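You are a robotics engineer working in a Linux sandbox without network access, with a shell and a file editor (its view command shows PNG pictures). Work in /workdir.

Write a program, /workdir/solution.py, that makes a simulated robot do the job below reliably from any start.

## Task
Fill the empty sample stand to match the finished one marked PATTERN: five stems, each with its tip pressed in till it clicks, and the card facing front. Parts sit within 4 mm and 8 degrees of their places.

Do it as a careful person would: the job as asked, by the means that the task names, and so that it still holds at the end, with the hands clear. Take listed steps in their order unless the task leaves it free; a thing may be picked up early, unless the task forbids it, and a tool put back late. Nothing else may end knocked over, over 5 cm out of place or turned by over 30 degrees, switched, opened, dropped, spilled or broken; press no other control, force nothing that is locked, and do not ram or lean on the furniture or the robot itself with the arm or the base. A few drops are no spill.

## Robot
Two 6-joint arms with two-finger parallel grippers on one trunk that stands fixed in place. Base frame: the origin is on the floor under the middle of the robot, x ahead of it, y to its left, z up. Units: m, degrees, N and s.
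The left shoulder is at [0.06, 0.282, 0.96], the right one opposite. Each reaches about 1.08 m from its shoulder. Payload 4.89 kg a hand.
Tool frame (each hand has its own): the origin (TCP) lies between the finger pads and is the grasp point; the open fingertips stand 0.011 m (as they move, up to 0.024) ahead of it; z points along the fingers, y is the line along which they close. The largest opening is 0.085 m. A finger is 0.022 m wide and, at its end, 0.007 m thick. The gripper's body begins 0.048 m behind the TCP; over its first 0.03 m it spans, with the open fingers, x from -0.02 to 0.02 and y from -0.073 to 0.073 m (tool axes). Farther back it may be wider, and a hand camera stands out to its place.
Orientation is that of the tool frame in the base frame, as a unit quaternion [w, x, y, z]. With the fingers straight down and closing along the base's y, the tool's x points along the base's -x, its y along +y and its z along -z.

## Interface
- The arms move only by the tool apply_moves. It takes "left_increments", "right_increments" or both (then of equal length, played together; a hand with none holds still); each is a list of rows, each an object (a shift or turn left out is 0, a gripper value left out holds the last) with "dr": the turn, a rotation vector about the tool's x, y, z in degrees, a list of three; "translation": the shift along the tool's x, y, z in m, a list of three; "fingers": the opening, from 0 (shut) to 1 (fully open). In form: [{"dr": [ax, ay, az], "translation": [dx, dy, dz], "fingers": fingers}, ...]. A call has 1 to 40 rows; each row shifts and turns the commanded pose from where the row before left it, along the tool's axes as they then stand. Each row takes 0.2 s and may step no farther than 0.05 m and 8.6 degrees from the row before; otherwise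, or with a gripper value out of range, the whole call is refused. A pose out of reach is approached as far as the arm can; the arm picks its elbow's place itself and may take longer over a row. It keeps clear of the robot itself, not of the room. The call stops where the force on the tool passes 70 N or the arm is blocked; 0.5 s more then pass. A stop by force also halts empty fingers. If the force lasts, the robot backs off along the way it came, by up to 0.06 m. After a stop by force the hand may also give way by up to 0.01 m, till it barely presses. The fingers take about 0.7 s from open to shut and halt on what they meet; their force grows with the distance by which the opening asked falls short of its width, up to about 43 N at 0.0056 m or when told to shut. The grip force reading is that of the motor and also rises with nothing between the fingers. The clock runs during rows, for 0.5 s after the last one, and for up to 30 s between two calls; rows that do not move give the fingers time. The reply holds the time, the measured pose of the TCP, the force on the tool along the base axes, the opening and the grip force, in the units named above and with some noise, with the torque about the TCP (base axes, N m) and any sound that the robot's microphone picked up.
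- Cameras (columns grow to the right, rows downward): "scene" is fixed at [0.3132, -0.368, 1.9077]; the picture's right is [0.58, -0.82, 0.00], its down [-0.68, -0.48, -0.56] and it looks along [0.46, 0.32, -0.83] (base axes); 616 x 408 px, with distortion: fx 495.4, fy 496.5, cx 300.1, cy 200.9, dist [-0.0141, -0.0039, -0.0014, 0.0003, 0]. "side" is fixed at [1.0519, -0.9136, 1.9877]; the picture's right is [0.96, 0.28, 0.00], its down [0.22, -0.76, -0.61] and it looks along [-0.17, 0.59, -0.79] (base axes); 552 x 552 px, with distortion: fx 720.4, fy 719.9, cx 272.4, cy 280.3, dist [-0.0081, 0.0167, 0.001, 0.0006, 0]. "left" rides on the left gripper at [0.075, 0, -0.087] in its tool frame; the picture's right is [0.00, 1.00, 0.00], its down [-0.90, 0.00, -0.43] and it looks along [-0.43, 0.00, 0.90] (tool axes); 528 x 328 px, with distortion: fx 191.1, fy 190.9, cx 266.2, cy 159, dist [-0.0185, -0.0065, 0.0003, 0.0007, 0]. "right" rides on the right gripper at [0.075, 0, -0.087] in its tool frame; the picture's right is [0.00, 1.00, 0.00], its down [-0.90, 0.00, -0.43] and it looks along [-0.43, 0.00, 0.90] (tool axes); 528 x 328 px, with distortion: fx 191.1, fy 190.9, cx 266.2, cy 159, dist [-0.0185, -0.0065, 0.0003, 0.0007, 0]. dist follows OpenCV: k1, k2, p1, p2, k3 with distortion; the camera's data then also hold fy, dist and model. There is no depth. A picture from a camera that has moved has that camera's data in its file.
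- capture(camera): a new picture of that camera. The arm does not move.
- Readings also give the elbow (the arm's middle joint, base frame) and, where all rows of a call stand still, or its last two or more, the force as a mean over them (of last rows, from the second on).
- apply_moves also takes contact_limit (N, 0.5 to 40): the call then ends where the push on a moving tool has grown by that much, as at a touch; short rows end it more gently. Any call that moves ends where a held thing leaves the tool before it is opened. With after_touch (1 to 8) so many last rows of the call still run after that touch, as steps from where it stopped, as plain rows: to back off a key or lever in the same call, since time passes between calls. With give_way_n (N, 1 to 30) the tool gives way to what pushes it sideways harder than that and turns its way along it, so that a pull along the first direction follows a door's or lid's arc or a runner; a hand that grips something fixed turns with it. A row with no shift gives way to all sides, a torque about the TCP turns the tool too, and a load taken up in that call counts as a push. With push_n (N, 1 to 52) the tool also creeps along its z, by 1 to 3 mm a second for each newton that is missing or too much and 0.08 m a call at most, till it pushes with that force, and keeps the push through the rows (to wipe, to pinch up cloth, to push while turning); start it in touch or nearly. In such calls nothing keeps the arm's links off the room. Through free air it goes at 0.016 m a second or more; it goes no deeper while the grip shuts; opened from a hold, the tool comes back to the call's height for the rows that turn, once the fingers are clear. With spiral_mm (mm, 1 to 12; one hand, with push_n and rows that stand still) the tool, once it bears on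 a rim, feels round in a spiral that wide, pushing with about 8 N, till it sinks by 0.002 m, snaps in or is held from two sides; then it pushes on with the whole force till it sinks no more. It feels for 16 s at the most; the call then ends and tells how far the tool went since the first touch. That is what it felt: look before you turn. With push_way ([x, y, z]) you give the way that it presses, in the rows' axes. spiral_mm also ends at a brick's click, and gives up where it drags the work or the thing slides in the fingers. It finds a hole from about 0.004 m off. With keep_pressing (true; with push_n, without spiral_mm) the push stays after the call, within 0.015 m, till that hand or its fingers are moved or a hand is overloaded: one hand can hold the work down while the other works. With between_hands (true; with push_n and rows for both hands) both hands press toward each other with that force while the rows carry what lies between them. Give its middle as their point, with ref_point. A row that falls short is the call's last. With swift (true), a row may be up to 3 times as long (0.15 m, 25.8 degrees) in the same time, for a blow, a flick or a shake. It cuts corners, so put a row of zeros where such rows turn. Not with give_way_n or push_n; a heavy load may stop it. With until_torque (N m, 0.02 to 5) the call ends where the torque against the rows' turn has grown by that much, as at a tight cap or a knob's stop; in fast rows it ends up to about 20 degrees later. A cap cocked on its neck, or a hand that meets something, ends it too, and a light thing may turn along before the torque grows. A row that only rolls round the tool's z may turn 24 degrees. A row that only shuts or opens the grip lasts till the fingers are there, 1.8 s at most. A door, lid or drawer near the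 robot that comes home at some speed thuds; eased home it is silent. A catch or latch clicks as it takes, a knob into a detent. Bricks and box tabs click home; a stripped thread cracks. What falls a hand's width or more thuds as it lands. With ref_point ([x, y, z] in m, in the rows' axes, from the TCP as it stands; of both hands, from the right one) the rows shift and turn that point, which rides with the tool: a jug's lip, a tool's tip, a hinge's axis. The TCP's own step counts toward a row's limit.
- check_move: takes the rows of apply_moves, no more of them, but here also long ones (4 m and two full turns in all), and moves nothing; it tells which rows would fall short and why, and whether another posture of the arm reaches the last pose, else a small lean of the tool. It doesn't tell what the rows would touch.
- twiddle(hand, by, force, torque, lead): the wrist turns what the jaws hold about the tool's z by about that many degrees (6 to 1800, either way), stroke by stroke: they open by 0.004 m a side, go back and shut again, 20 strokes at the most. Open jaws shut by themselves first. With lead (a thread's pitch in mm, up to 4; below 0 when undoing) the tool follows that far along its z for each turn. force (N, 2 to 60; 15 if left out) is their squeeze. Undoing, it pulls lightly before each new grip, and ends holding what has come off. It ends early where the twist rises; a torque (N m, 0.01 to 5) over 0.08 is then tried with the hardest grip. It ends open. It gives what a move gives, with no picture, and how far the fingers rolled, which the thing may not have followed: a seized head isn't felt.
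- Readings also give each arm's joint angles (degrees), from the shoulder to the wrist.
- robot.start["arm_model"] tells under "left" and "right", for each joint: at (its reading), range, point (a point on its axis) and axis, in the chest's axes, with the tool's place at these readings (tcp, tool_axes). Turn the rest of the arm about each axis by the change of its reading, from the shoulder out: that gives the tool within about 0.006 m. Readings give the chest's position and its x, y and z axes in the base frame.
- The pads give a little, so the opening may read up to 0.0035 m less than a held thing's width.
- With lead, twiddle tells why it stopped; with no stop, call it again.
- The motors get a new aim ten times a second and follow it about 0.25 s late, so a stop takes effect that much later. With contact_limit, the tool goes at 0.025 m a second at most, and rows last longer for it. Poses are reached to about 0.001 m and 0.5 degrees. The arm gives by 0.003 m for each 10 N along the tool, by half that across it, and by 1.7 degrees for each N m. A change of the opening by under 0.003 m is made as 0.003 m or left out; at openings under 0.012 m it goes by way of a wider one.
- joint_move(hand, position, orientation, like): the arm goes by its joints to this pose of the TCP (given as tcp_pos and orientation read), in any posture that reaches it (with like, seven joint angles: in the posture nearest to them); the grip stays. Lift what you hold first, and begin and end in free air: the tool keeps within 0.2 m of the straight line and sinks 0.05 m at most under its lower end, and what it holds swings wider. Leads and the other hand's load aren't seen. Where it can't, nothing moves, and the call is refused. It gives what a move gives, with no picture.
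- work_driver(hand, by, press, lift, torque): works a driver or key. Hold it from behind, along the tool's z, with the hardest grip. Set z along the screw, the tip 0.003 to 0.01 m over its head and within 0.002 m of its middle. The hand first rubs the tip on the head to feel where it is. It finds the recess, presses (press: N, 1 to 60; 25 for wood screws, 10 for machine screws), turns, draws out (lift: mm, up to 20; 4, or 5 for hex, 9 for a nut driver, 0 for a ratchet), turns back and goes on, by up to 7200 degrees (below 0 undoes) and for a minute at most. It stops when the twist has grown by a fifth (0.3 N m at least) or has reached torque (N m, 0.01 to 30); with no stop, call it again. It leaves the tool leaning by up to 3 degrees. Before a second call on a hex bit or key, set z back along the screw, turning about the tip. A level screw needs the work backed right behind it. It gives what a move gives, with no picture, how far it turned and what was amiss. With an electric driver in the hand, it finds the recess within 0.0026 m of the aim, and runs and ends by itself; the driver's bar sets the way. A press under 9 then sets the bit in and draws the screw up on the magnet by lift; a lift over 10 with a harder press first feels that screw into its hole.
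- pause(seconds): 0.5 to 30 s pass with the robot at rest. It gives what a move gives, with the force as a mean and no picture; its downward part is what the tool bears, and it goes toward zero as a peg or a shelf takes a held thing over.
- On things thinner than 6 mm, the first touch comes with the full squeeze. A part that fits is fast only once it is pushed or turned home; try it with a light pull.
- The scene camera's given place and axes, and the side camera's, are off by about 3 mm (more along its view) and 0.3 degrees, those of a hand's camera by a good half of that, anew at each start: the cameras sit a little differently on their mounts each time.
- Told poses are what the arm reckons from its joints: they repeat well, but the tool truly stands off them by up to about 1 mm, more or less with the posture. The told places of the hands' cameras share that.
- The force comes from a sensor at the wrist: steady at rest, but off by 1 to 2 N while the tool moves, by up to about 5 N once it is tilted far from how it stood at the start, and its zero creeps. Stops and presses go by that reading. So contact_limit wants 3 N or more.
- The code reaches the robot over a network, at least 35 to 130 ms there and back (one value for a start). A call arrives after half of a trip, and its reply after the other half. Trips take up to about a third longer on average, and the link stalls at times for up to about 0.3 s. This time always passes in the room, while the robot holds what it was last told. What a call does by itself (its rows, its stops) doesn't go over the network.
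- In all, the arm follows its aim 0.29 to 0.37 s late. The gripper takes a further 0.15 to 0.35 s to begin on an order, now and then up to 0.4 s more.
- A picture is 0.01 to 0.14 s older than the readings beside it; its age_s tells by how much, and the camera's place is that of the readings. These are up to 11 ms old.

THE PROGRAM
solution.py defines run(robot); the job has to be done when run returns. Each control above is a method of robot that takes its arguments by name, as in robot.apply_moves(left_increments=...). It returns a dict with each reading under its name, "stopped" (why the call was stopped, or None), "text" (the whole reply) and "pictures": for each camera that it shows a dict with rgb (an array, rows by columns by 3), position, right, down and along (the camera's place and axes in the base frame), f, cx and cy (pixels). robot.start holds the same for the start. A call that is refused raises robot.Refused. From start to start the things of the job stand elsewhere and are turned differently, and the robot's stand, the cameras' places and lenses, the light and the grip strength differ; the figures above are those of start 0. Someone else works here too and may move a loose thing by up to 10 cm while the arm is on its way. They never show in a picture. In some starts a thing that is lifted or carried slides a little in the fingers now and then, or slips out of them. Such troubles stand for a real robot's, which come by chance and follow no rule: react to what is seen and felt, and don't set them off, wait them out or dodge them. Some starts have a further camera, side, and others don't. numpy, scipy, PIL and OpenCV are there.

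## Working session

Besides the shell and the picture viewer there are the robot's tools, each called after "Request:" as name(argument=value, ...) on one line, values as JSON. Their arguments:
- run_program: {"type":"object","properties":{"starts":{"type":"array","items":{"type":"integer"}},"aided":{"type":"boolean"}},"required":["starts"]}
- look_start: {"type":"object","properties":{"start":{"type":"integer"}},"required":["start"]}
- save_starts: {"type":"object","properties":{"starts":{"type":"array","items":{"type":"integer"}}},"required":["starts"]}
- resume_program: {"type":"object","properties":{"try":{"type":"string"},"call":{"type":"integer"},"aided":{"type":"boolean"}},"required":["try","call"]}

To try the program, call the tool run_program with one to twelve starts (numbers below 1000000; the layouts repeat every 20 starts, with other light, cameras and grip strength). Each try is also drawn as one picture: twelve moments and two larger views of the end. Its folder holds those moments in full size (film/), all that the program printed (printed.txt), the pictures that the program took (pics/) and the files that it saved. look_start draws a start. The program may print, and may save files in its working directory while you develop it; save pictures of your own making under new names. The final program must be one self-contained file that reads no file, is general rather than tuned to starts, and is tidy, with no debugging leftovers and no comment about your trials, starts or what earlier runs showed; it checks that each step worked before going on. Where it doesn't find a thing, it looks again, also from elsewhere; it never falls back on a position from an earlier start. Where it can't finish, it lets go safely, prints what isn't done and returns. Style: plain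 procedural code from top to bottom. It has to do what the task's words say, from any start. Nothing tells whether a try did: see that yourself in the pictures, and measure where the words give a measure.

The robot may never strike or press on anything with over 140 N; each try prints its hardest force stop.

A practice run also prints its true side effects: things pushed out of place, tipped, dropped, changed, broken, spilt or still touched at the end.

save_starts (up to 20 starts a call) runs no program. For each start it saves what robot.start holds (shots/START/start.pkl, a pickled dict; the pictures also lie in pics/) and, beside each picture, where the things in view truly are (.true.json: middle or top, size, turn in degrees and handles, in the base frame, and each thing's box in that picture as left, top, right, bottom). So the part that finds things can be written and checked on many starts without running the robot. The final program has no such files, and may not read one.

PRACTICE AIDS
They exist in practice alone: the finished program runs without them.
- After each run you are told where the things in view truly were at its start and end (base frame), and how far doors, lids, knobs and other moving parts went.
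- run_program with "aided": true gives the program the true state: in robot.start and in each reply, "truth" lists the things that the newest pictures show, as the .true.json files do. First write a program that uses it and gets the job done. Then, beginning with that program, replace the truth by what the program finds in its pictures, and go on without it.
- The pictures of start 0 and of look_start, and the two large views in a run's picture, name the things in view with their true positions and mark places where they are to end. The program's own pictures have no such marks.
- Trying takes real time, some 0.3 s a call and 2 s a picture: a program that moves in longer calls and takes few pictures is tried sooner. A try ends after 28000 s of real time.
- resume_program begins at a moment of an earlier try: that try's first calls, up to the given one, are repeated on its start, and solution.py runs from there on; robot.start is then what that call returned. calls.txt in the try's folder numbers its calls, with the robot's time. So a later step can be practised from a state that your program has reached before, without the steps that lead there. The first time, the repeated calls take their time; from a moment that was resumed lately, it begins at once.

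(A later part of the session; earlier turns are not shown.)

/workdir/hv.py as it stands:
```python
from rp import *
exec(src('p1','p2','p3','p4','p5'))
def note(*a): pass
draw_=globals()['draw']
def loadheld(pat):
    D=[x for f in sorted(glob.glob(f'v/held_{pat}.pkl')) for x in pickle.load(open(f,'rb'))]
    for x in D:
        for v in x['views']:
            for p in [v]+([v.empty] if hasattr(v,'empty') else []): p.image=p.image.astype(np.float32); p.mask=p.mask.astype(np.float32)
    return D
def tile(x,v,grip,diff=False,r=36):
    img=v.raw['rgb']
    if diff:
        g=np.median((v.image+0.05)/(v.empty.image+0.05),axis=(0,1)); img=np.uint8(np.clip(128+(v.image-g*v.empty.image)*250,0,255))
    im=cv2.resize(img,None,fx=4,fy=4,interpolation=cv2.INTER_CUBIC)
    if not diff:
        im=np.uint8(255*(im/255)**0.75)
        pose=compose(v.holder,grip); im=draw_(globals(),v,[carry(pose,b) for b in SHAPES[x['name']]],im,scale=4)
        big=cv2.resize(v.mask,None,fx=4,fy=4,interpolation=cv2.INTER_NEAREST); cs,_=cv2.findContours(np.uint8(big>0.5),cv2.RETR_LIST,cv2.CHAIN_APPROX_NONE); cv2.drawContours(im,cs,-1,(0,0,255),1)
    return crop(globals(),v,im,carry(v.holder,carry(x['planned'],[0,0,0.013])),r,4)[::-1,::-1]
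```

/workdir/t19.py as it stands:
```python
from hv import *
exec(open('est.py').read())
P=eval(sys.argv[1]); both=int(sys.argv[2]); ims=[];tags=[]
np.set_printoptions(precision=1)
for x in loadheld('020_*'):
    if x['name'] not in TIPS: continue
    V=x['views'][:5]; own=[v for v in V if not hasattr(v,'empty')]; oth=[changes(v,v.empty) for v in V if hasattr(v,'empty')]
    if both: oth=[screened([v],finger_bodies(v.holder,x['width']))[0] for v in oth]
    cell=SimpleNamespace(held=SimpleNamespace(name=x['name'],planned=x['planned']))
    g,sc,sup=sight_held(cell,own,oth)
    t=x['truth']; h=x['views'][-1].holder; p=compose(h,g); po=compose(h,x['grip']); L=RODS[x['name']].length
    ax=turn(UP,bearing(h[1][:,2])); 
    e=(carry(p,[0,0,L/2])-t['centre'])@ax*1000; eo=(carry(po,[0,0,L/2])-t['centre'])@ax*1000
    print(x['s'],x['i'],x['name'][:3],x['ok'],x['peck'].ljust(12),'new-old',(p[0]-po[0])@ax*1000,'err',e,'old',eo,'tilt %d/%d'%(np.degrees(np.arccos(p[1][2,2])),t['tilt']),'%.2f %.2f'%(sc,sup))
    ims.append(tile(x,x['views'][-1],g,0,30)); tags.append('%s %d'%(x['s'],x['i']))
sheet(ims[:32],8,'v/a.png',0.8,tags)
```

```bash
cd /workdir && sed -i 's/np.arccos(p\[1\]\[2,2\])/np.arccos(min(p[1][2,2],1))/' t19.py && (python3 t19.py "(12,0.012,0.5,0.6,40)" 0 > v/o2.txt; python3 t19.py "(12,0.012,0.5,0.6,40)" 1 > v/o1.txt); cat v/o1.txt; echo; diff <(cut -c1-60 v/o1.txt) <(cut -c1-60 v/o2.txt) > /dev/null; grep -E "flo|sil|ste" v/o2.txt
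```

```text
120 272 mas True [0 0]        new-old [ 0.2 -0.  -0.1] err [ 1.1 -0.5  5.7] old [ 1.1 -0.5  5.7] tilt 1/4 1.23 0.48
120 302 sil True [0 0]        new-old [-0.5 -0.  -0. ] err [1.9 0.3 1.9] old [0.4 0.2 2.1] tilt 8/7 0.97 0.81
125 189 mas True [0 0]        new-old [-0.3 -0.  -0. ] err [-0.4 -0.   0.6] old [-0.4 -0.   0.6] tilt 1/1 1.58 0.76
125 220 sil True [0 0]        new-old [-0.1 -0.   0. ] err [ 0.3 -0.4  1.2] old [ 0.4 -0.4  1.2] tilt 1/2 1.25 0.81
125 252 flo True [1.3 0]      new-old [-3.  -0.2  1.2] err [-0.6 -1.   0.4] old [ 2.3 -1.  -0.8] tilt 1/4 0.74 0.49
125 290 ste True [0 0]        new-old [-0.2  0.   0. ] err [ 0.5 -0.4  0.6] old [ 0.6 -0.4  0.6] tilt 0/1 1.12 0.72
125 320 lip True [0 0]        new-old [0. 0. 0.] err [-0.7 -0.4  1. ] old [-0.7 -0.4  1. ] tilt 0/1 1.46 0.80
127 288 mas True [0 0]        new-old [ 0.1 -0.   0. ] err [ 0.8 -1.2  1.2] old [ 0.8 -1.2  1.2] tilt 0/1 1.57 0.76
127 324 flo True [1.3 0]      new-old [-2.7 -0.2  1.3] err [ 0.4 -0.9  1.4] old [ 3.9 -1.   0.1] tilt 1/2 0.71 0.54
127 364 ste True [0 0]        new-old [-0.1 -0.   0. ] err [ 0.5 -0.   1.2] old [ 0.6 -0.1  1.1] tilt 0/2 0.79 0.59
131 175 mas True [0 0]        new-old [ 0.3 -0.1 -0.1] err [ 2.7 -0.8 -0.5] old [ 2.7 -0.8 -0.4] tilt 0/0 1.52 0.62
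131 210 sil True [0 0]        new-old [ 0.1 -0.  -0.1] err [ 0.4 -1.5  0.8] old [ 0.3 -1.5  0.9] tilt 3/0 0.80 0.83
131 239 flo True [0 0]        new-old [-1.9 -0.1  0.2] err [-0.9 -2.   0.7] old [ 1.1 -2.   0.5] tilt 8/8 0.59 0.68
131 272 ste True [0 0]        new-old [-0.1 -0.  -0.1] err [-0.  -1.9  0.9] old [-0.1 -1.9  1. ] tilt 0/0 1.07 0.57
131 307 lip True [0 0]        new-old [-1.3 -0.   0.1] err [-0.6 -1.3  0.6] old [-0.1 -1.3  0.5] tilt 2/4 1.58 0.71
134 160 mas True [0 0]        new-old [0.5 0.  0. ] err [ 0.3 -0.8  0.3] old [ 0.2 -0.8  0.3] tilt 1/0 1.55 0.61
134 191 sil True [0 0]        new-old [ 1.2 -0.   0.4] err [ 0.6 -0.5  2. ] old [-0.4 -0.5  1.7] tilt 0/1 1.27 0.66
134 224 flo True [1.3 0]      new-old [-3.3  0.   0.3] err [ 0.9 -0.4  0.3] old [ 3.1 -0.5  0. ] tilt 3/0 0.60 0.58
134 260 ste True [0 0]        new-old [-0.5 -0.  -0.2] err [ 0.4 -0.4  1.2] old [-0.1 -0.4  1.5] tilt 3/1 0.77 0.60
134 303 lip True [0 0]        new-old [ 0.2 -0.1  0.5] err [ 0.1 -0.6  0.5] old [ 0.1 -0.5  0. ] tilt 1/0 1.50 0.74
135 166 mas True [0 0]        new-old [0.  0.  0.3] err [-0.1 -0.   0.1] old [-0.1 -0.1 -0.2] tilt 0/0 1.55 0.74
135 196 sil True [0 0]        new-old [-0.1  0.   0.2] err [-1.  -0.4  1.2] old [-0.8 -0.4  1. ] tilt 0/2 1.31 0.77
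135 228 flo False [-1.3 0]     new-old [-7.3 -0.2  3. ] err [-0.9 -0.3  0.9] old [ 6.3 -0.6 -2.1] tilt 2/4 0.47 0.63
135 261 flo False [0.600 -1.2] new-old [-5.  -0.1  2.5] err [-1.5 -0.4  0.1] old [ 3.5 -0.6 -2.4] tilt 1/3 0.40 0.59
135 315 flo False [-3.9 0]     new-old [-8.   0.2  2.7] err [-1.  -0.5  0.9] old [ 8.4 -0.3 -1.8] tilt 3/2 0.50 0.66
135 395 flo False [-1.3 0]     new-old [-5.6 -0.2  0.8] err [-0.2 -0.2  0.9] old [ 5.3 -0.1  0.1] tilt 0/3 0.77 0.80
135 432 flo False [0.600 -1.2] new-old [-6.5  0.3  2.3] err [ 2.  -0.6  0.5] old [ 5.3 -0.5 -1.5] tilt 11/3 0.67 0.69
135 484 flo False [-3.9 0]     new-old [-12.3  -0.4   0.8] err [-2.  -0.3  0.3] old [10.1 -0.2 -0.5] tilt 1/9 0.57 0.56
136 166 mas True [-1.3 0]     new-old [0.2 0.1 0. ] err [0.6 0.1 0.2] old [0.6 0.1 0.1] tilt 1/1 1.31 0.64
136 209 sil True [0 0]        new-old [-1.1 -0.1  0.2] err [-0.7  0.2  1.3] old [-0.4  0.2  1.1] tilt 2/3 0.84 0.83
136 244 flo True [-1.3 0]     new-old [ 0.3 -0.  -0.1] err [1.7 0.2 0.9] old [2.5 0.2 1. ] tilt 3/7 0.87 0.73
136 286 ste True [0 0]        new-old [ 0.1 -0.  -0. ] err [ 1.1 -0.8  0.2] old [ 0.9 -0.8  0.2] tilt 0/1 1.20 0.67
136 317 lip True [0 0]        new-old [-0. -0.  0.] err [ 1.  -0.2  0.2] old [ 1.  -0.2  0.2] tilt 0/1 1.64 0.85

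120 302 sil True [0 0]        new-old [-2.3 -0.   0.4] err [-0.2  0.2  2.4] old [0.4 0.2 2.1] tilt 6/7 1.41 0.83
125 220 sil True [0 0]        new-old [-0.3 -0.   0. ] err [ 0.3 -0.4  1.3] old [ 0.4 -0.4  1.2] tilt 2/2 1.71 0.86
125 252 flo True [1.3 0]      new-old [-3.  -0.2  1.2] err [-0.6 -1.   0.4] old [ 2.3 -1.  -0.8] tilt 1/4 0.74 0.49
125 290 ste True [0 0]        new-old [-0.2  0.   0. ] err [ 0.5 -0.4  0.6] old [ 0.6 -0.4  0.6] tilt 0/1 1.11 0.72
127 324 flo True [1.3 0]      new-old [-2.7 -0.2  1.3] err [ 0.4 -0.9  1.4] old [ 3.9 -1.   0.1] tilt 1/2 0.71 0.54
127 364 ste True [0 0]        new-old [-0.1 -0.   0. ] err [ 0.5 -0.   1.2] old [ 0.6 -0.1  1.1] tilt 0/2 0.79 0.59
131 210 sil True [0 0]        new-old [ 0.1 -0.  -0.1] err [ 0.4 -1.5  0.8] old [ 0.3 -1.5  0.9] tilt 3/0 0.79 0.83
131 239 flo True [0 0]        new-old [-1.9 -0.1  0.2] err [-0.9 -2.   0.7] old [ 1.1 -2.   0.5] tilt 8/8 0.59 0.68
131 272 ste True [0 0]        new-old [-0.1 -0.  -0.1] err [-0.  -1.9  0.9] old [-0.1 -1.9  1. ] tilt 0/0 1.06 0.57
134 191 sil True [0 0]        new-old [-0.1  0.   0.2] err [-0.5 -0.5  1.9] old [-0.4 -0.5  1.7] tilt 0/1 1.71 0.67
134 224 flo True [1.3 0]      new-old [-3.3  0.   0.3] err [ 0.9 -0.4  0.3] old [ 3.1 -0.5  0. ] tilt 3/0 0.60 0.58
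134 260 ste True [0 0]        new-old [-0.5 -0.  -0.2] err [ 0.4 -0.4  1.2] old [-0.1 -0.4  1.5] tilt 3/1 0.76 0.60
135 196 sil True [0 0]        new-old [-0.1  0.   0. ] err [-0.9 -0.4  1.1] old [-0.8 -0.4  1. ] tilt 0/2 1.73 0.72
135 228 flo False [-1.3 0]     new-old [-7.3 -0.2  3. ] err [-0.9 -0.3  0.9] old [ 6.3 -0.6 -2.1] tilt 2/4 0.47 0.63
135 261 flo False [0.600 -1.2] new-old [-5.  -0.1  2.5] err [-1.5 -0.4  0.1] old [ 3.5 -0.6 -2.4] tilt 1/3 0.39 0.59
135 315 flo False [-3.9 0]     new-old [-8.   0.2  2.7] err [-1.  -0.5  0.9] old [ 8.4 -0.3 -1.8] tilt 3/2 0.50 0.66
135 395 flo False [-1.3 0]     new-old [-5.6 -0.2  0.8] err [-0.2 -0.2  0.9] old [ 5.3 -0.1  0.1] tilt 0/3 0.78 0.78
135 432 flo False [0.600 -1.2] new-old [-6.5  0.3  2.3] err [ 2.  -0.6  0.5] old [ 5.3 -0.5 -1.5] tilt 11/3 0.66 0.69
135 484 flo False [-3.9 0]     new-old [-12.3  -0.4   0.8] err [-2.  -0.3  0.3] old [10.1 -0.2 -0.5] tilt 1/9 0.57 0.56
136 209 sil True [0 0]        new-old [-1.3 -0.1  0.1] err [-0.8  0.2  1.2] old [-0.4  0.2  1.1] tilt 2/3 1.32 0.84
136 244 flo True [-1.3 0]     new-old [ 0.3 -0.  -0.1] err [1.7 0.2 0.9] old [2.5 0.2 1. ] tilt 3/7 0.86 0.73
136 286 ste True [0 0]        new-old [ 0.1 -0.  -0. ] err [ 1.1 -0.8  0.2] old [ 0.9 -0.8  0.2] tilt 0/1 1.19 0.67
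```

View /workdir/v/a.png

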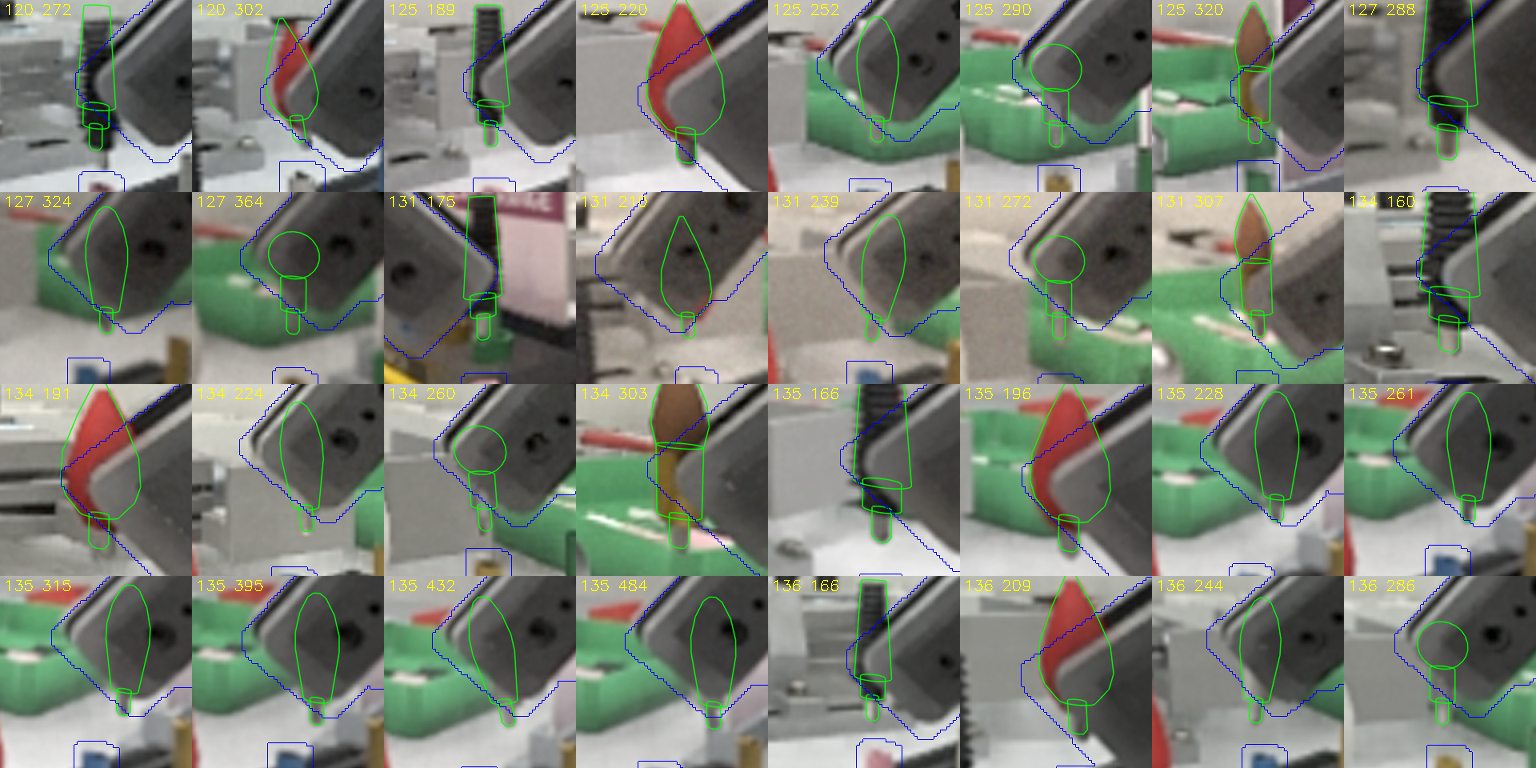

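```bash
cd /workdir; ls; wc -l src/*; cat src/p1.py
```

```text
a2.py
a3.py
base0.py
dump.py
dv.py
e1.py
e2.py
e3.py
e4.py
e5.py
e6.py
est.py
exp0.py
fit0.py
grab.py
hv.py
lib0.py
lying.pkl
mk.sh
nt.sh
pics
rp.py
runs
shots
solution.py
src
src_old1
src_old2
start0
t1.py
t10.py
t11.py
t12.py
t13.py
t14.py
t15.py
t16.py
t17.py
t17b.py
t18.py
t19.py
t2.py
t3.py
t4.py
t5.py
t6.py
t7.py
t8.py
t9.py
tb.py
v
   19 src/c1.py
   22 src/c2.py
   49 src/dev.py
  291 src/p1.py
  202 src/p2.py
  331 src/p3.py
  182 src/p4.py
  450 src/p5.py
 1546 total
"""Fill the empty sample stand to match the one marked PATTERN.

Lengths are in metres and angles in degrees.  A pose is (position, rotation matrix) in the base
frame; a "spot" is (x, y, yaw) of a thing that stands flat on the bench, with its own x pointing
away from the robot.
"""
import functools
import itertools
from types import SimpleNamespace

import cv2
import numpy as np
from scipy.optimize import linear_sum_assignment
from scipy.spatial import cKDTree
from scipy.spatial.transform import Rotation

# ---------------------------------------------------------------- geometry

UP = np.array([0.0, 0.0, 1.0])
FINGERS_DOWN = np.diag([-1.0, 1.0, -1.0])
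BENCH = 0.75
SKYLINE = 0.875


class Setback(Exception):
    """A step did not work out; the job goes on after a fresh look."""


def unit(v):
    return np.asarray(v, float) / max(np.linalg.norm(v), 1e-12)


def turn(axis, degrees=1.0):
    return Rotation.from_rotvec(np.asarray(axis, float) * degrees, degrees=True).as_matrix()


def heading(degrees):
    return np.array([np.cos(np.radians(degrees)), np.sin(np.radians(degrees)), 0.0])


def bearing(v):
    return np.degrees(np.arctan2(v[1], v[0]))


def wrap(degrees):
    return (degrees + 180.0) % 360.0 - 180.0


def swing(a, b):
    """Rotation vector of the shortest turn from direction a to direction b."""
    cross = np.cross(unit(a), unit(b))
    return unit(cross) * np.degrees(np.arctan2(np.linalg.norm(cross), unit(a) @ unit(b)))


def tool(azimuth, tilt, roll=0.0):
    """Fingers down, leaning to point along the azimuth; the camera is on the rear side."""
    return turn(UP, azimuth) @ turn([1, 0, 0], roll) @ turn([0, 1, 0], -tilt) @ FINGERS_DOWN


def on_bench(spot):
    return np.array([spot[0], spot[1], BENCH]), turn(UP, spot[2])


def carry(pose, points):
    return np.asarray(points, float) @ pose[1].T + pose[0]


def local(pose, points):
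    return (np.asarray(points, float) - pose[0]) @ pose[1]


def compose(outer, inner):
    return carry(outer, inner[0]), outer[1] @ inner[1]


def inverse(pose):
    return -pose[0] @ pose[1], pose[1].T


def shifted(pose, by):
    return pose[0] + np.asarray(by, float), pose[1]


def grid(*axes):
    return np.array(list(itertools.product(*axes)), float)


def span(reach, step):
    return np.arange(-round(reach / step), round(reach / step) + 1) * step


def block(x, y, z):
    """Corners of a box given in mm."""
    return grid(x, y, z) / 1000


def lathe(*profile, at=(0, 0)):
    """Points of a convex round body from (height, radius) pairs in mm."""
    return np.array([[at[0] + r * np.cos(a), at[1] + r * np.sin(a), h] for h, r in profile
                     for a in np.arange(24) * np.pi / 12]) / 1000


# ---------------------------------------------------------------- reach and clearance

SIDE = {"left": 1, "right": -1}
OTHER = {"left": "right", "right": "left"}
SHOULDER = {hand: np.array([0.06, side * 0.42, 0.96]) for hand, side in SIDE.items()}
JOINT_LOW = np.array([-165, -90, 14, -60, 20, -170])
JOINT_HIGH = np.array([165, 105, 160, 268, 160, 170])
FULL_OPENING = 0.085


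def posture(hand, pose):
    """Joint angles and the centres of the wrist's housings, or None if out of reach."""
    side, (position, axes) = SIDE[hand], pose
    wrist = position - 0.242 * axes[:, 2]
    away = wrist - SHOULDER[hand]
    if np.hypot(*away[:2]) < 0.2:
        return None
    pan = bearing(away) + side * np.degrees(np.arcsin(0.134 / np.hypot(*away[:2])))
    ahead, across = heading(pan), heading(pan + 90)
    link = unit(np.cross(axes[:, 2], across))
    out, high = (away - 0.1 * link) @ ahead, (away - 0.1 * link)[2]
    bend = (out ** 2 + high ** 2 - 0.425 ** 2 - 0.392 ** 2) / (2 * 0.425 * 0.392)
    if abs(bend) >= 1:
        return None
    elbow = np.arccos(bend)
    lift = np.arctan2(out, high) - np.arctan2(0.392 * np.sin(elbow), 0.425 + 0.392 * bend)
    level = np.cross(across, link)
    joints = np.degrees([
        -side * np.radians(pan), lift, elbow, lift + elbow - np.arctan2(-link[2], link @ ahead),
        np.pi / 2 + np.arctan2(side * np.cross(level, axes[:, 2]) @ link, level @ axes[:, 2]),
        np.arctan2(side * np.cross(link, axes[:, 0]) @ axes[:, 2], -link @ axes[:, 0])])
    if (joints < JOINT_LOW).any() or (joints > JOINT_HIGH).any():
        return None
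    housing = wrist - 0.1 * link
    return joints, np.array([wrist, housing, housing + side * 0.134 * across])


def within_reach(hand, pose):
    """The pose, drawn in toward the shoulder as far as it takes to reach it."""
    inward = unit((SHOULDER[hand] - pose[0]) * [1, 1, 0])
    nearer = (shifted(pose, back * inward) for back in np.arange(0, 0.25, 0.005))
    return next((trial for trial in nearer if posture(hand, trial)), pose)


def finger_end(opening):
    """How far the fingertips stand ahead of the TCP."""
    return np.sqrt(0.0571 ** 2 - (opening / 2 - 0.0052) ** 2) - 0.0329


def hand_sections(opening):
    """The gripper as lofts of (z, x from, x to, half width) in mm."""
    end, half = finger_end(opening) * 1000, opening * 500
    return [[(end, -11, 11, half + 8), (end - 5, -11, 11, half + 13), (end - 22, -11, 11, half + 15),
             (end - 25, -17, 17, half + 22), (end - 44, -19, 19, half + 34),
             (-65, -20, 20, 66 + 0.3 * half), (-80, -36, 36, 60), (-95, -39, 39, 42),
             (-200, -42, 42, 42)],
            [(-79, -58, -30, 26), (-121, -58, -30, 26)],
            [(-79, 40, 104, 15), (-113, 40, 104, 15)]]


@functools.lru_cache(None)
def hand_points(opening):
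    """Points on the gripper's surface, in the tool frame."""
    points = []
    for loft in hand_sections(opening):
        for a, b in zip(loft, loft[1:]):
            for z, x0, x1, y in np.linspace(a, b, int((a[0] - b[0]) / 10) + 2):
                xs = np.linspace(x0, x1, int((x1 - x0) / 9) + 2)
                ys = np.linspace(-y, y, int(y / 4.5) + 2)
                points += [block(xs, (-y, y), [z]), block((x0, x1), ys, [z])]
    return np.vstack(points)


def prism(spot, x, y, height):
    """An obstacle on the bench: a box given in mm in the frame of a spot."""
    centre = carry(on_bench(spot), [sum(x) / 2000, sum(y) / 2000, 0])
    return [centre[0], centre[1], *heading(spot[2])[:2], (x[1] - x[0]) / 2000, (y[1] - y[0]) / 2000,
            BENCH + height / 1000]


def distance(points, prisms):
    """Distance from each point to the nearest obstacle; negative inside one."""
    x, y, cos, sin, half_x, half_y, top = np.array(prisms).T
    dx, dy = points[:, :1] - x, points[:, 1:2] - y
    gaps = np.array([abs(dx * cos + dy * sin) - half_x, abs(dy * cos - dx * sin) - half_y,
                     points[:, 2:] - top])
    return (np.linalg.norm(np.maximum(gaps, 0), axis=0) + np.minimum(gaps.max(0), 0)).min(1)


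def clearance(hand, pose, shape, prisms):
    """Least gap between the hand and the obstacles; -1 if the pose is out of reach."""
    arm = posture(hand, pose)
    if arm is None or posture(hand, shifted(pose, 0.03 * UP)) is None:
        return -1.0
    points = carry(pose, shape)
    return min(distance(points, prisms).min(), points[shape[:, 2] < -0.04, 2].min() - BENCH,
               distance(arm[1], prisms).min() - 0.07, arm[1][:, 2].min() - BENCH - 0.07)


# ---------------------------------------------------------------- motion

def measured(cell, hand):
    w, x, y, z = cell.reading[hand + "_orientation"]
    return np.array(cell.reading[hand + "_tcp_pos"]), Rotation.from_quat([x, y, z, w]).as_matrix()


def opening(cell, hand):
    return float(np.clip(cell.reading[hand + "_opening"], 0, FULL_OPENING))


def load(cell, hand):
    return cell.reading[hand + "_ft_force"][2]


def lean_and_azimuth(axes):
    lean = swing(-UP, axes[:, 2])
    return lean, bearing((turn(lean, -1) @ axes @ FINGERS_DOWN)[:, 0])


def poses_between(hand, start, goal, step):
    """A straight path on which the wrist rolls the way that keeps it inside its range."""
    (lean0, azimuth0), (lean1, azimuth1) = lean_and_azimuth(start[1]), lean_and_azimuth(goal[1])
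    twist = wrap(azimuth1 - azimuth0)
    first, last = posture(hand, start), posture(hand, goal)
    if first and last:
        change = last[0] - first[0]
        twist += 360 * round((SIDE[hand] * (change[5] - change[0]) - twist) / 360)
    count = int(np.ceil(max(np.linalg.norm(goal[0] - start[0]) / step - 1e-3,
                            (np.linalg.norm(lean1 - lean0) + abs(twist)) / 8 - 1e-3, 1)))
    return [(start[0] + (goal[0] - start[0]) * t,
             turn(lean0 + (lean1 - lean0) * t) @ tool(azimuth0 + twist * t, 0))
            for t in np.arange(1, count + 1) / count]


def move(cell, hand, *goals, step=0.03, fingers=None, rest=1, touch=None):
    """Go through the poses in straight lines.  Returns True if a touch ended the move.

    The robot takes rows to 0.1 mm and 0.01 degrees, so the commanded pose is tracked with rows
    that are rounded likewise."""
    path = [cell.aim[hand]]
    for goal in goals:
        path += poses_between(hand, path[-1], goal, step)
    path = path[1:] + [path[-1]] * rest
    options = {"contact_limit": touch} if touch else {}
    for first in range(0, len(path), 40):
        rows = []
        for position, axes in path[first:first + 40]:
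            here, facing = cell.aim[hand]
            shift = np.round((position - here) @ facing, 4)
            spin = np.round(Rotation.from_matrix(facing.T @ axes).as_rotvec(degrees=True), 2)
            cell.aim[hand] = here + facing @ shift, facing @ turn(spin)
            rows.append({"translation": shift.tolist(), "dr": spin.tolist()})
        if fingers is not None:
            rows[0]["fingers"] = min(fingers / FULL_OPENING, 1.0)
        cell.reading = cell.robot.apply_moves(**{hand + "_increments": rows}, **options)
        cell.clicked |= "snap" in str(cell.reading.get("heard"))
        if cell.reading["stopped"]:
            cell.aim[hand] = measured(cell, hand)
            if touch:
                return True
            raise Setback(f"the {hand} hand's move was cut short: {cell.reading['stopped']}")
    return False


def set_fingers(cell, hand, width):
    move(cell, hand, fingers=width)
    return opening(cell, hand)


def travel(cell, hand, goal, fingers=None):
    """Rise clear of everything on the bench, cross over, and come straight down to the goal."""
    start, shape = cell.aim[hand], hand_points(0)
    if cell.held and cell.held.hand == hand:
        shape = np.vstack([shape, carry(cell.held.grip, np.vstack(SHAPES[cell.held.name]))])
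    hang = max(-(shape @ axes[2]).min() for _, axes in [start, *poses_between(hand, start, goal, 1)])
    up, over = (shifted(pose, max(SKYLINE + hang - pose[0][2], 0) * UP) for pose in (start, goal))
    path = [pose for a, b in ((start, up), (up, over), (over, goal)) for pose in poses_between(hand, a, b, 0.03)]
    move(cell, hand, *(within_reach(hand, pose) for pose in path), step=0.045, fingers=fingers)
    error = measured(cell, hand)[0] - cell.aim[hand][0]
    cell.aim[hand] = shifted(cell.aim[hand], error if np.linalg.norm(error) > 0.002 else error / 2)
    if np.linalg.norm(cell.aim[hand][0] - goal[0]) > 0.01:
        raise Setback(f"the {hand} hand fell short of its goal")


def park(cell, hand):
    goal = np.array([0.45, SIDE[hand] * 0.5, 1.0]), tool(0, 0)
    if np.linalg.norm(cell.aim[hand][0] - goal[0]) > 0.01:
        travel(cell, hand, goal)
```

```bash
cd /workdir; cat src/p2.py
```

```text
# ---------------------------------------------------------------- pictures

def picture(cell, hand, raw):
    """A hand camera's picture, with its hand's pose and with colours relative to the bench's."""
    place, mount = cell.mounts[hand]
    axes = np.array([raw["right"], raw["down"], raw["along"]], float)
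    facing = axes.T @ mount
    pose = np.array(raw["position"], float) - facing @ place, facing
    pic = SimpleNamespace(hand=hand, raw=raw, axes=axes, pose=pose, image=raw["rgb"].astype(np.float32),
                          eye=carry(pose, place + cell.lens_shift[hand]))
    pic.mask = open_view(pic, finger_bodies(pose, opening(cell, hand)), 1)
    points = grid(np.arange(*cell.area[:2], 0.005), np.arange(*cell.area[2:], 0.005), [BENCH])
    pixels = project(pic, points[ground(cell, points) == BENCH])
    bare = pic.mask * open_view(pic, [body for name in cell.spots for body in bodies_of(cell, name, cell.spots[name])])
    colours = sample(pic.image, pixels)[sample(bare, pixels) > 0.99]
    if len(colours) > 100:
        ranked = colours[np.argsort(colours.sum(1))]
        cell.white[hand] = ranked[int(0.55 * len(ranked)):int(0.8 * len(ranked))].mean(0)
    pic.image /= cell.white[hand]
    return pic


def take(cell, hand):
    return picture(cell, hand, cell.robot.capture(camera=hand)["pictures"][hand])


def pads(end, width, half=11, thick=8):
    return [block((-half, half), (s * width * 500, s * (width * 500 + thick)),
                  (end * 1000 - 37.5, end * 1000)) for s in (-1, 1)]


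def finger_bodies(pose, width):
    """Convex bodies that cover the two fingers."""
    end, half = finger_end(width) * 1000, width * 500
    bodies = pads(end / 1000, width, 10.3)
    for s in (-1, 1):
        bodies.append(block((-11, 10), (s * (half + 7), s * (half + 15)), (end - 50, end - 12)))
        bodies.append(np.vstack([block((-17, 17), (s * (half + 4), s * (half + 23)), [end - 30]),
                                 block((-19, 14), (s * 3, s * 72), [-62])]))
    bodies.append(block((-20, 14), (-45, 45), (-62, -48)))
    return [carry(pose, body) for body in bodies]


def flatten(pic, points):
    seen = (points - pic.eye) @ pic.axes.T
    return seen[..., :2] / np.maximum(seen[..., 2:], 1e-3)


def project(pic, points):
    x, y = np.moveaxis(np.clip(flatten(pic, points), -2.5, 2.5), -1, 0)
    k1, k2, p1, p2, k3 = pic.raw["dist"]
    r2 = x * x + y * y
    gain = 1 + np.minimum(r2, 3) * (k1 + np.minimum(r2, 3) * (k2 + np.minimum(r2, 3) * k3))
    return np.stack([pic.raw["f"] * (x * gain + 2 * p1 * x * y + p2 * (r2 + 2 * x * x)) + pic.raw["cx"],
                     pic.raw["fy"] * (y * gain + p1 * (r2 + 2 * y * y) + 2 * p2 * x * y) + pic.raw["cy"]],
                    -1) - 0.5


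def sample(image, pixels):
    """Bilinear look-up; zero outside the picture."""
    flat = np.asarray(pixels, np.float32).reshape(-1, 2)
    padded = np.pad(flat, ((0, -len(flat) % 1024 + 1024), (0, 0))).reshape(-1, 1024, 2)
    values = cv2.remap(image, padded[..., 0], padded[..., 1], cv2.INTER_LINEAR)
    return values.reshape(-1, *image.shape[2:])[:len(flat)].reshape(pixels.shape[:-1] + image.shape[2:])


def open_view(pic, bodies, margin=2):
    """Mask of the pixels that the bodies don't cover."""
    mask = np.ones(pic.image.shape[:2], np.uint8)
    for body in bodies:
        if ((body - pic.eye) @ pic.axes[2]).min() > 0.005:
            cv2.fillConvexPoly(mask, cv2.convexHull(np.round(project(pic, body)).astype(np.int32)), 0)
    size = np.ones((2 * margin + 1,) * 2, np.uint8)
    return cv2.erode(mask, size, borderValue=0).astype(np.float32)


def nearness(pic, points):
    """A weight that favours the pictures taken from close by."""
    return (0.3 / np.linalg.norm(points - pic.eye, axis=-1)) ** 4


def likeness(colours, wanted, shade=0.35, tint=0.12):
    """1 where the colours are the wanted one, falling to 0; shading counts less than hue."""
    def split(c):
        level = np.mean(c, -1, keepdims=True)
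        return np.log(level[..., 0] + 0.12), (c - level) / (level + 0.15)

    (level, hue), (level0, hue0) = split(colours), split(np.array(wanted))
    slack = tint + 0.25 * np.linalg.norm(hue0, axis=-1)
    return np.exp(-0.5 * ((level - level0) ** 2 / shade ** 2 + ((hue - hue0) ** 2).sum(-1) / slack ** 2))


# ---------------------------------------------------------------- fitting models to edges

def outline(pic, bodies, overlaps=False):
    """Points along the silhouettes of convex bodies, as weights on the bodies' stacked corners.

    Returns the two corner indices and the fraction for each point, and its normal in the picture.
    Points that another body covers are left out unless overlaps is set."""
    corners = np.vstack(bodies)
    flat = flatten(pic, corners) * pic.raw["f"]
    firsts = np.cumsum([0] + [len(body) for body in bodies])
    hulls = [a + cv2.convexHull(flat[a:b].astype(np.float32), returnPoints=False)[:, 0]
             for a, b in zip(firsts, firsts[1:])]
    found = []
    for hull in hulls:
        after = np.roll(hull, -1)
        run = np.r_[0, np.cumsum(np.linalg.norm(flat[after] - flat[hull], axis=1))]
        count = int(np.clip(run[-1] / 1.5, 8, 300))
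        along = (np.arange(count) + 0.5) * run[-1] / count
        i = np.clip(np.searchsorted(run, along) - 1, 0, len(hull) - 1)
        a, b, part = hull[i], after[i], (along - run[i]) / (run[i + 1] - run[i] + 1e-12)
        at = flat[a] + (flat[b] - flat[a]) * part[:, None]
        keep = np.ones(count, bool)
        for other in [] if overlaps else hulls:
            if other is not hull:
                edge = flat[np.roll(other, -1)] - flat[other]
                out = edge[:, ::-1] * [1, -1] / (np.linalg.norm(edge, axis=1, keepdims=True) + 1e-12)
                keep &= ((at[:, None] - flat[other]) * out).sum(-1).max(1) > 0.7
        found.append((a[keep], b[keep], part[keep]))
    a, b, part = (np.concatenate(column) for column in zip(*found))
    edge = flat[b] - flat[a]
    return a, b, part[:, None], edge[:, ::-1] * [1, -1] / (np.linalg.norm(edge, axis=1)[:, None] + 1e-12)


def edge_offsets(pic, pixels, normals, reach):
    """Distance in pixels along each normal to the strongest near edge, and its strength."""
    steps = np.arange(-reach - 1, reach + 1.01, 0.5)
    line = pixels[:, None] + steps[:, None] * normals[:, None]
    tangent = (normals[:, ::-1] * [1, -1])[:, None]
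    profile = sum(sample(pic.image, line + k * tangent) for k in (-0.8, 0, 0.8)) / 3
    slope = np.linalg.norm(profile[:, 2:] - profile[:, :-2], axis=-1)
    peak = (slope[:, 1:-1] >= slope[:, 2:]) & (slope[:, 1:-1] >= slope[:, :-2])
    best = np.argmax(peak * slope[:, 1:-1] * np.exp(-0.85 * (steps[2:-2] / reach) ** 2), 1)
    rows = np.arange(len(slope))
    before, at, after = (slope[rows, best + k] for k in range(3))
    finer = 0.25 * np.clip((before - after) / np.minimum(before - 2 * at + after, -1e-6), -1, 1)
    return steps[2:-2][best] + finer, at * peak[rows, best]


def fit(pics, model, guess, spread, reaches=(3, 2, 1.5, 1.5), contrast=0.1, overlaps=False):
    """Adjust the numbers of model(numbers, pic) -> bodies till the outlines lie on edges.

    Returns the numbers and the share of the visible outline that has an edge under it."""
    guess, spread = np.array(guess, float), np.array(spread, float)
    numbers = guess
    for reach in reaches:
        slopes, offsets, weights = [], [], []
        for pic in pics:
            a, b, part, normals = outline(pic, model(numbers, pic), overlaps)
            pixels = []
            for trial in [numbers, *(numbers + np.diag(spread) / 100)]:
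                corners = np.vstack(model(trial, pic))
                pixels.append(project(pic, corners[a] * (1 - part) + corners[b] * part))
            seen = sample(pic.mask, pixels[0]) > 0.99
            offset, strength = edge_offsets(pic, pixels[0], normals, reach)
            slopes.append(100 * ((np.array(pixels[1:]) - pixels[0]) * normals).sum(-1).T[seen])
            offsets.append(offset[seen])
            weights.append(np.minimum(strength[seen] / contrast, 1) ** 2)
        slopes, offsets, weights = np.vstack(slopes), np.concatenate(offsets), np.concatenate(weights)
        if len(offsets) < 8:
            return guess, 0.0
        step = np.zeros(len(guess))
        for scale in (reach, reach / 2, reach / 3, max(reach / 4, 0.4)):
            trust = weights / (1 + ((offsets - slopes @ step) / scale) ** 2) ** 2
            step = np.linalg.solve(slopes.T @ (slopes * trust[:, None]) + np.eye(len(guess)) / 2,
                                   slopes.T @ (trust * offsets) + (guess - numbers) / spread / 2)
        numbers = numbers + step * spread
    return numbers, float(np.mean(weights * (abs(offsets - slopes @ step) < 0.7)))


def edge_scores(pics, bodies, shifts, contrast=0.1, overlaps=False):
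    """For each shift of the bodies, how well their outlines meet edges (0 to 1)."""
    total, count = np.zeros(len(shifts)), np.zeros(len(shifts))
    corners = np.vstack(bodies)
    for pic in pics:
        a, b, part, normals = outline(pic, bodies, overlaps)
        pixels = project(pic, corners[a] * (1 - part) + corners[b] * part + shifts[:, None])
        smooth = cv2.GaussianBlur(pic.image, (0, 0), 0.7)
        step = sample(smooth, pixels + 0.7 * normals) - sample(smooth, pixels - 0.7 * normals)
        seen = sample(pic.mask, pixels) > 0.99
        total += (np.tanh(np.linalg.norm(step, axis=-1) / (2 * contrast)) * seen).sum(1)
        count += seen.sum(1)
    return total / np.maximum(count, 0.5 * count.max() + 10)


def calibrate(cell, hand, pics):
    """Find the camera's true place on the hand from the open fingers in its pictures."""
    bare = [SimpleNamespace(**{**vars(pic), "mask": open_view(pic, finger_bodies(pic.pose, FULL_OPENING)[2:], 1)})
            for pic in pics]
    shape = pads(0.0099, FULL_OPENING, 9.1)
    steps = span(0.005, 0.001)
    shifts = grid(steps, steps, 2 * steps) @ cell.mounts[hand][1]
    scores = sum(edge_scores([pic], [carry(pic.pose, pad) for pad in shape], -shifts @ pic.pose[1].T, 0.25)
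                 for pic in bare)
    shift, _ = fit(bare, lambda n, pic: [carry(pic.pose, pad - n) for pad in shape],
                   shifts[scores.argmax()], [0.003] * 3, contrast=0.2)
    cell.lens_shift[hand] = cell.lens_shift[hand] + shift
    for pic in pics:
        pic.eye = pic.eye + pic.pose[1] @ shift
```

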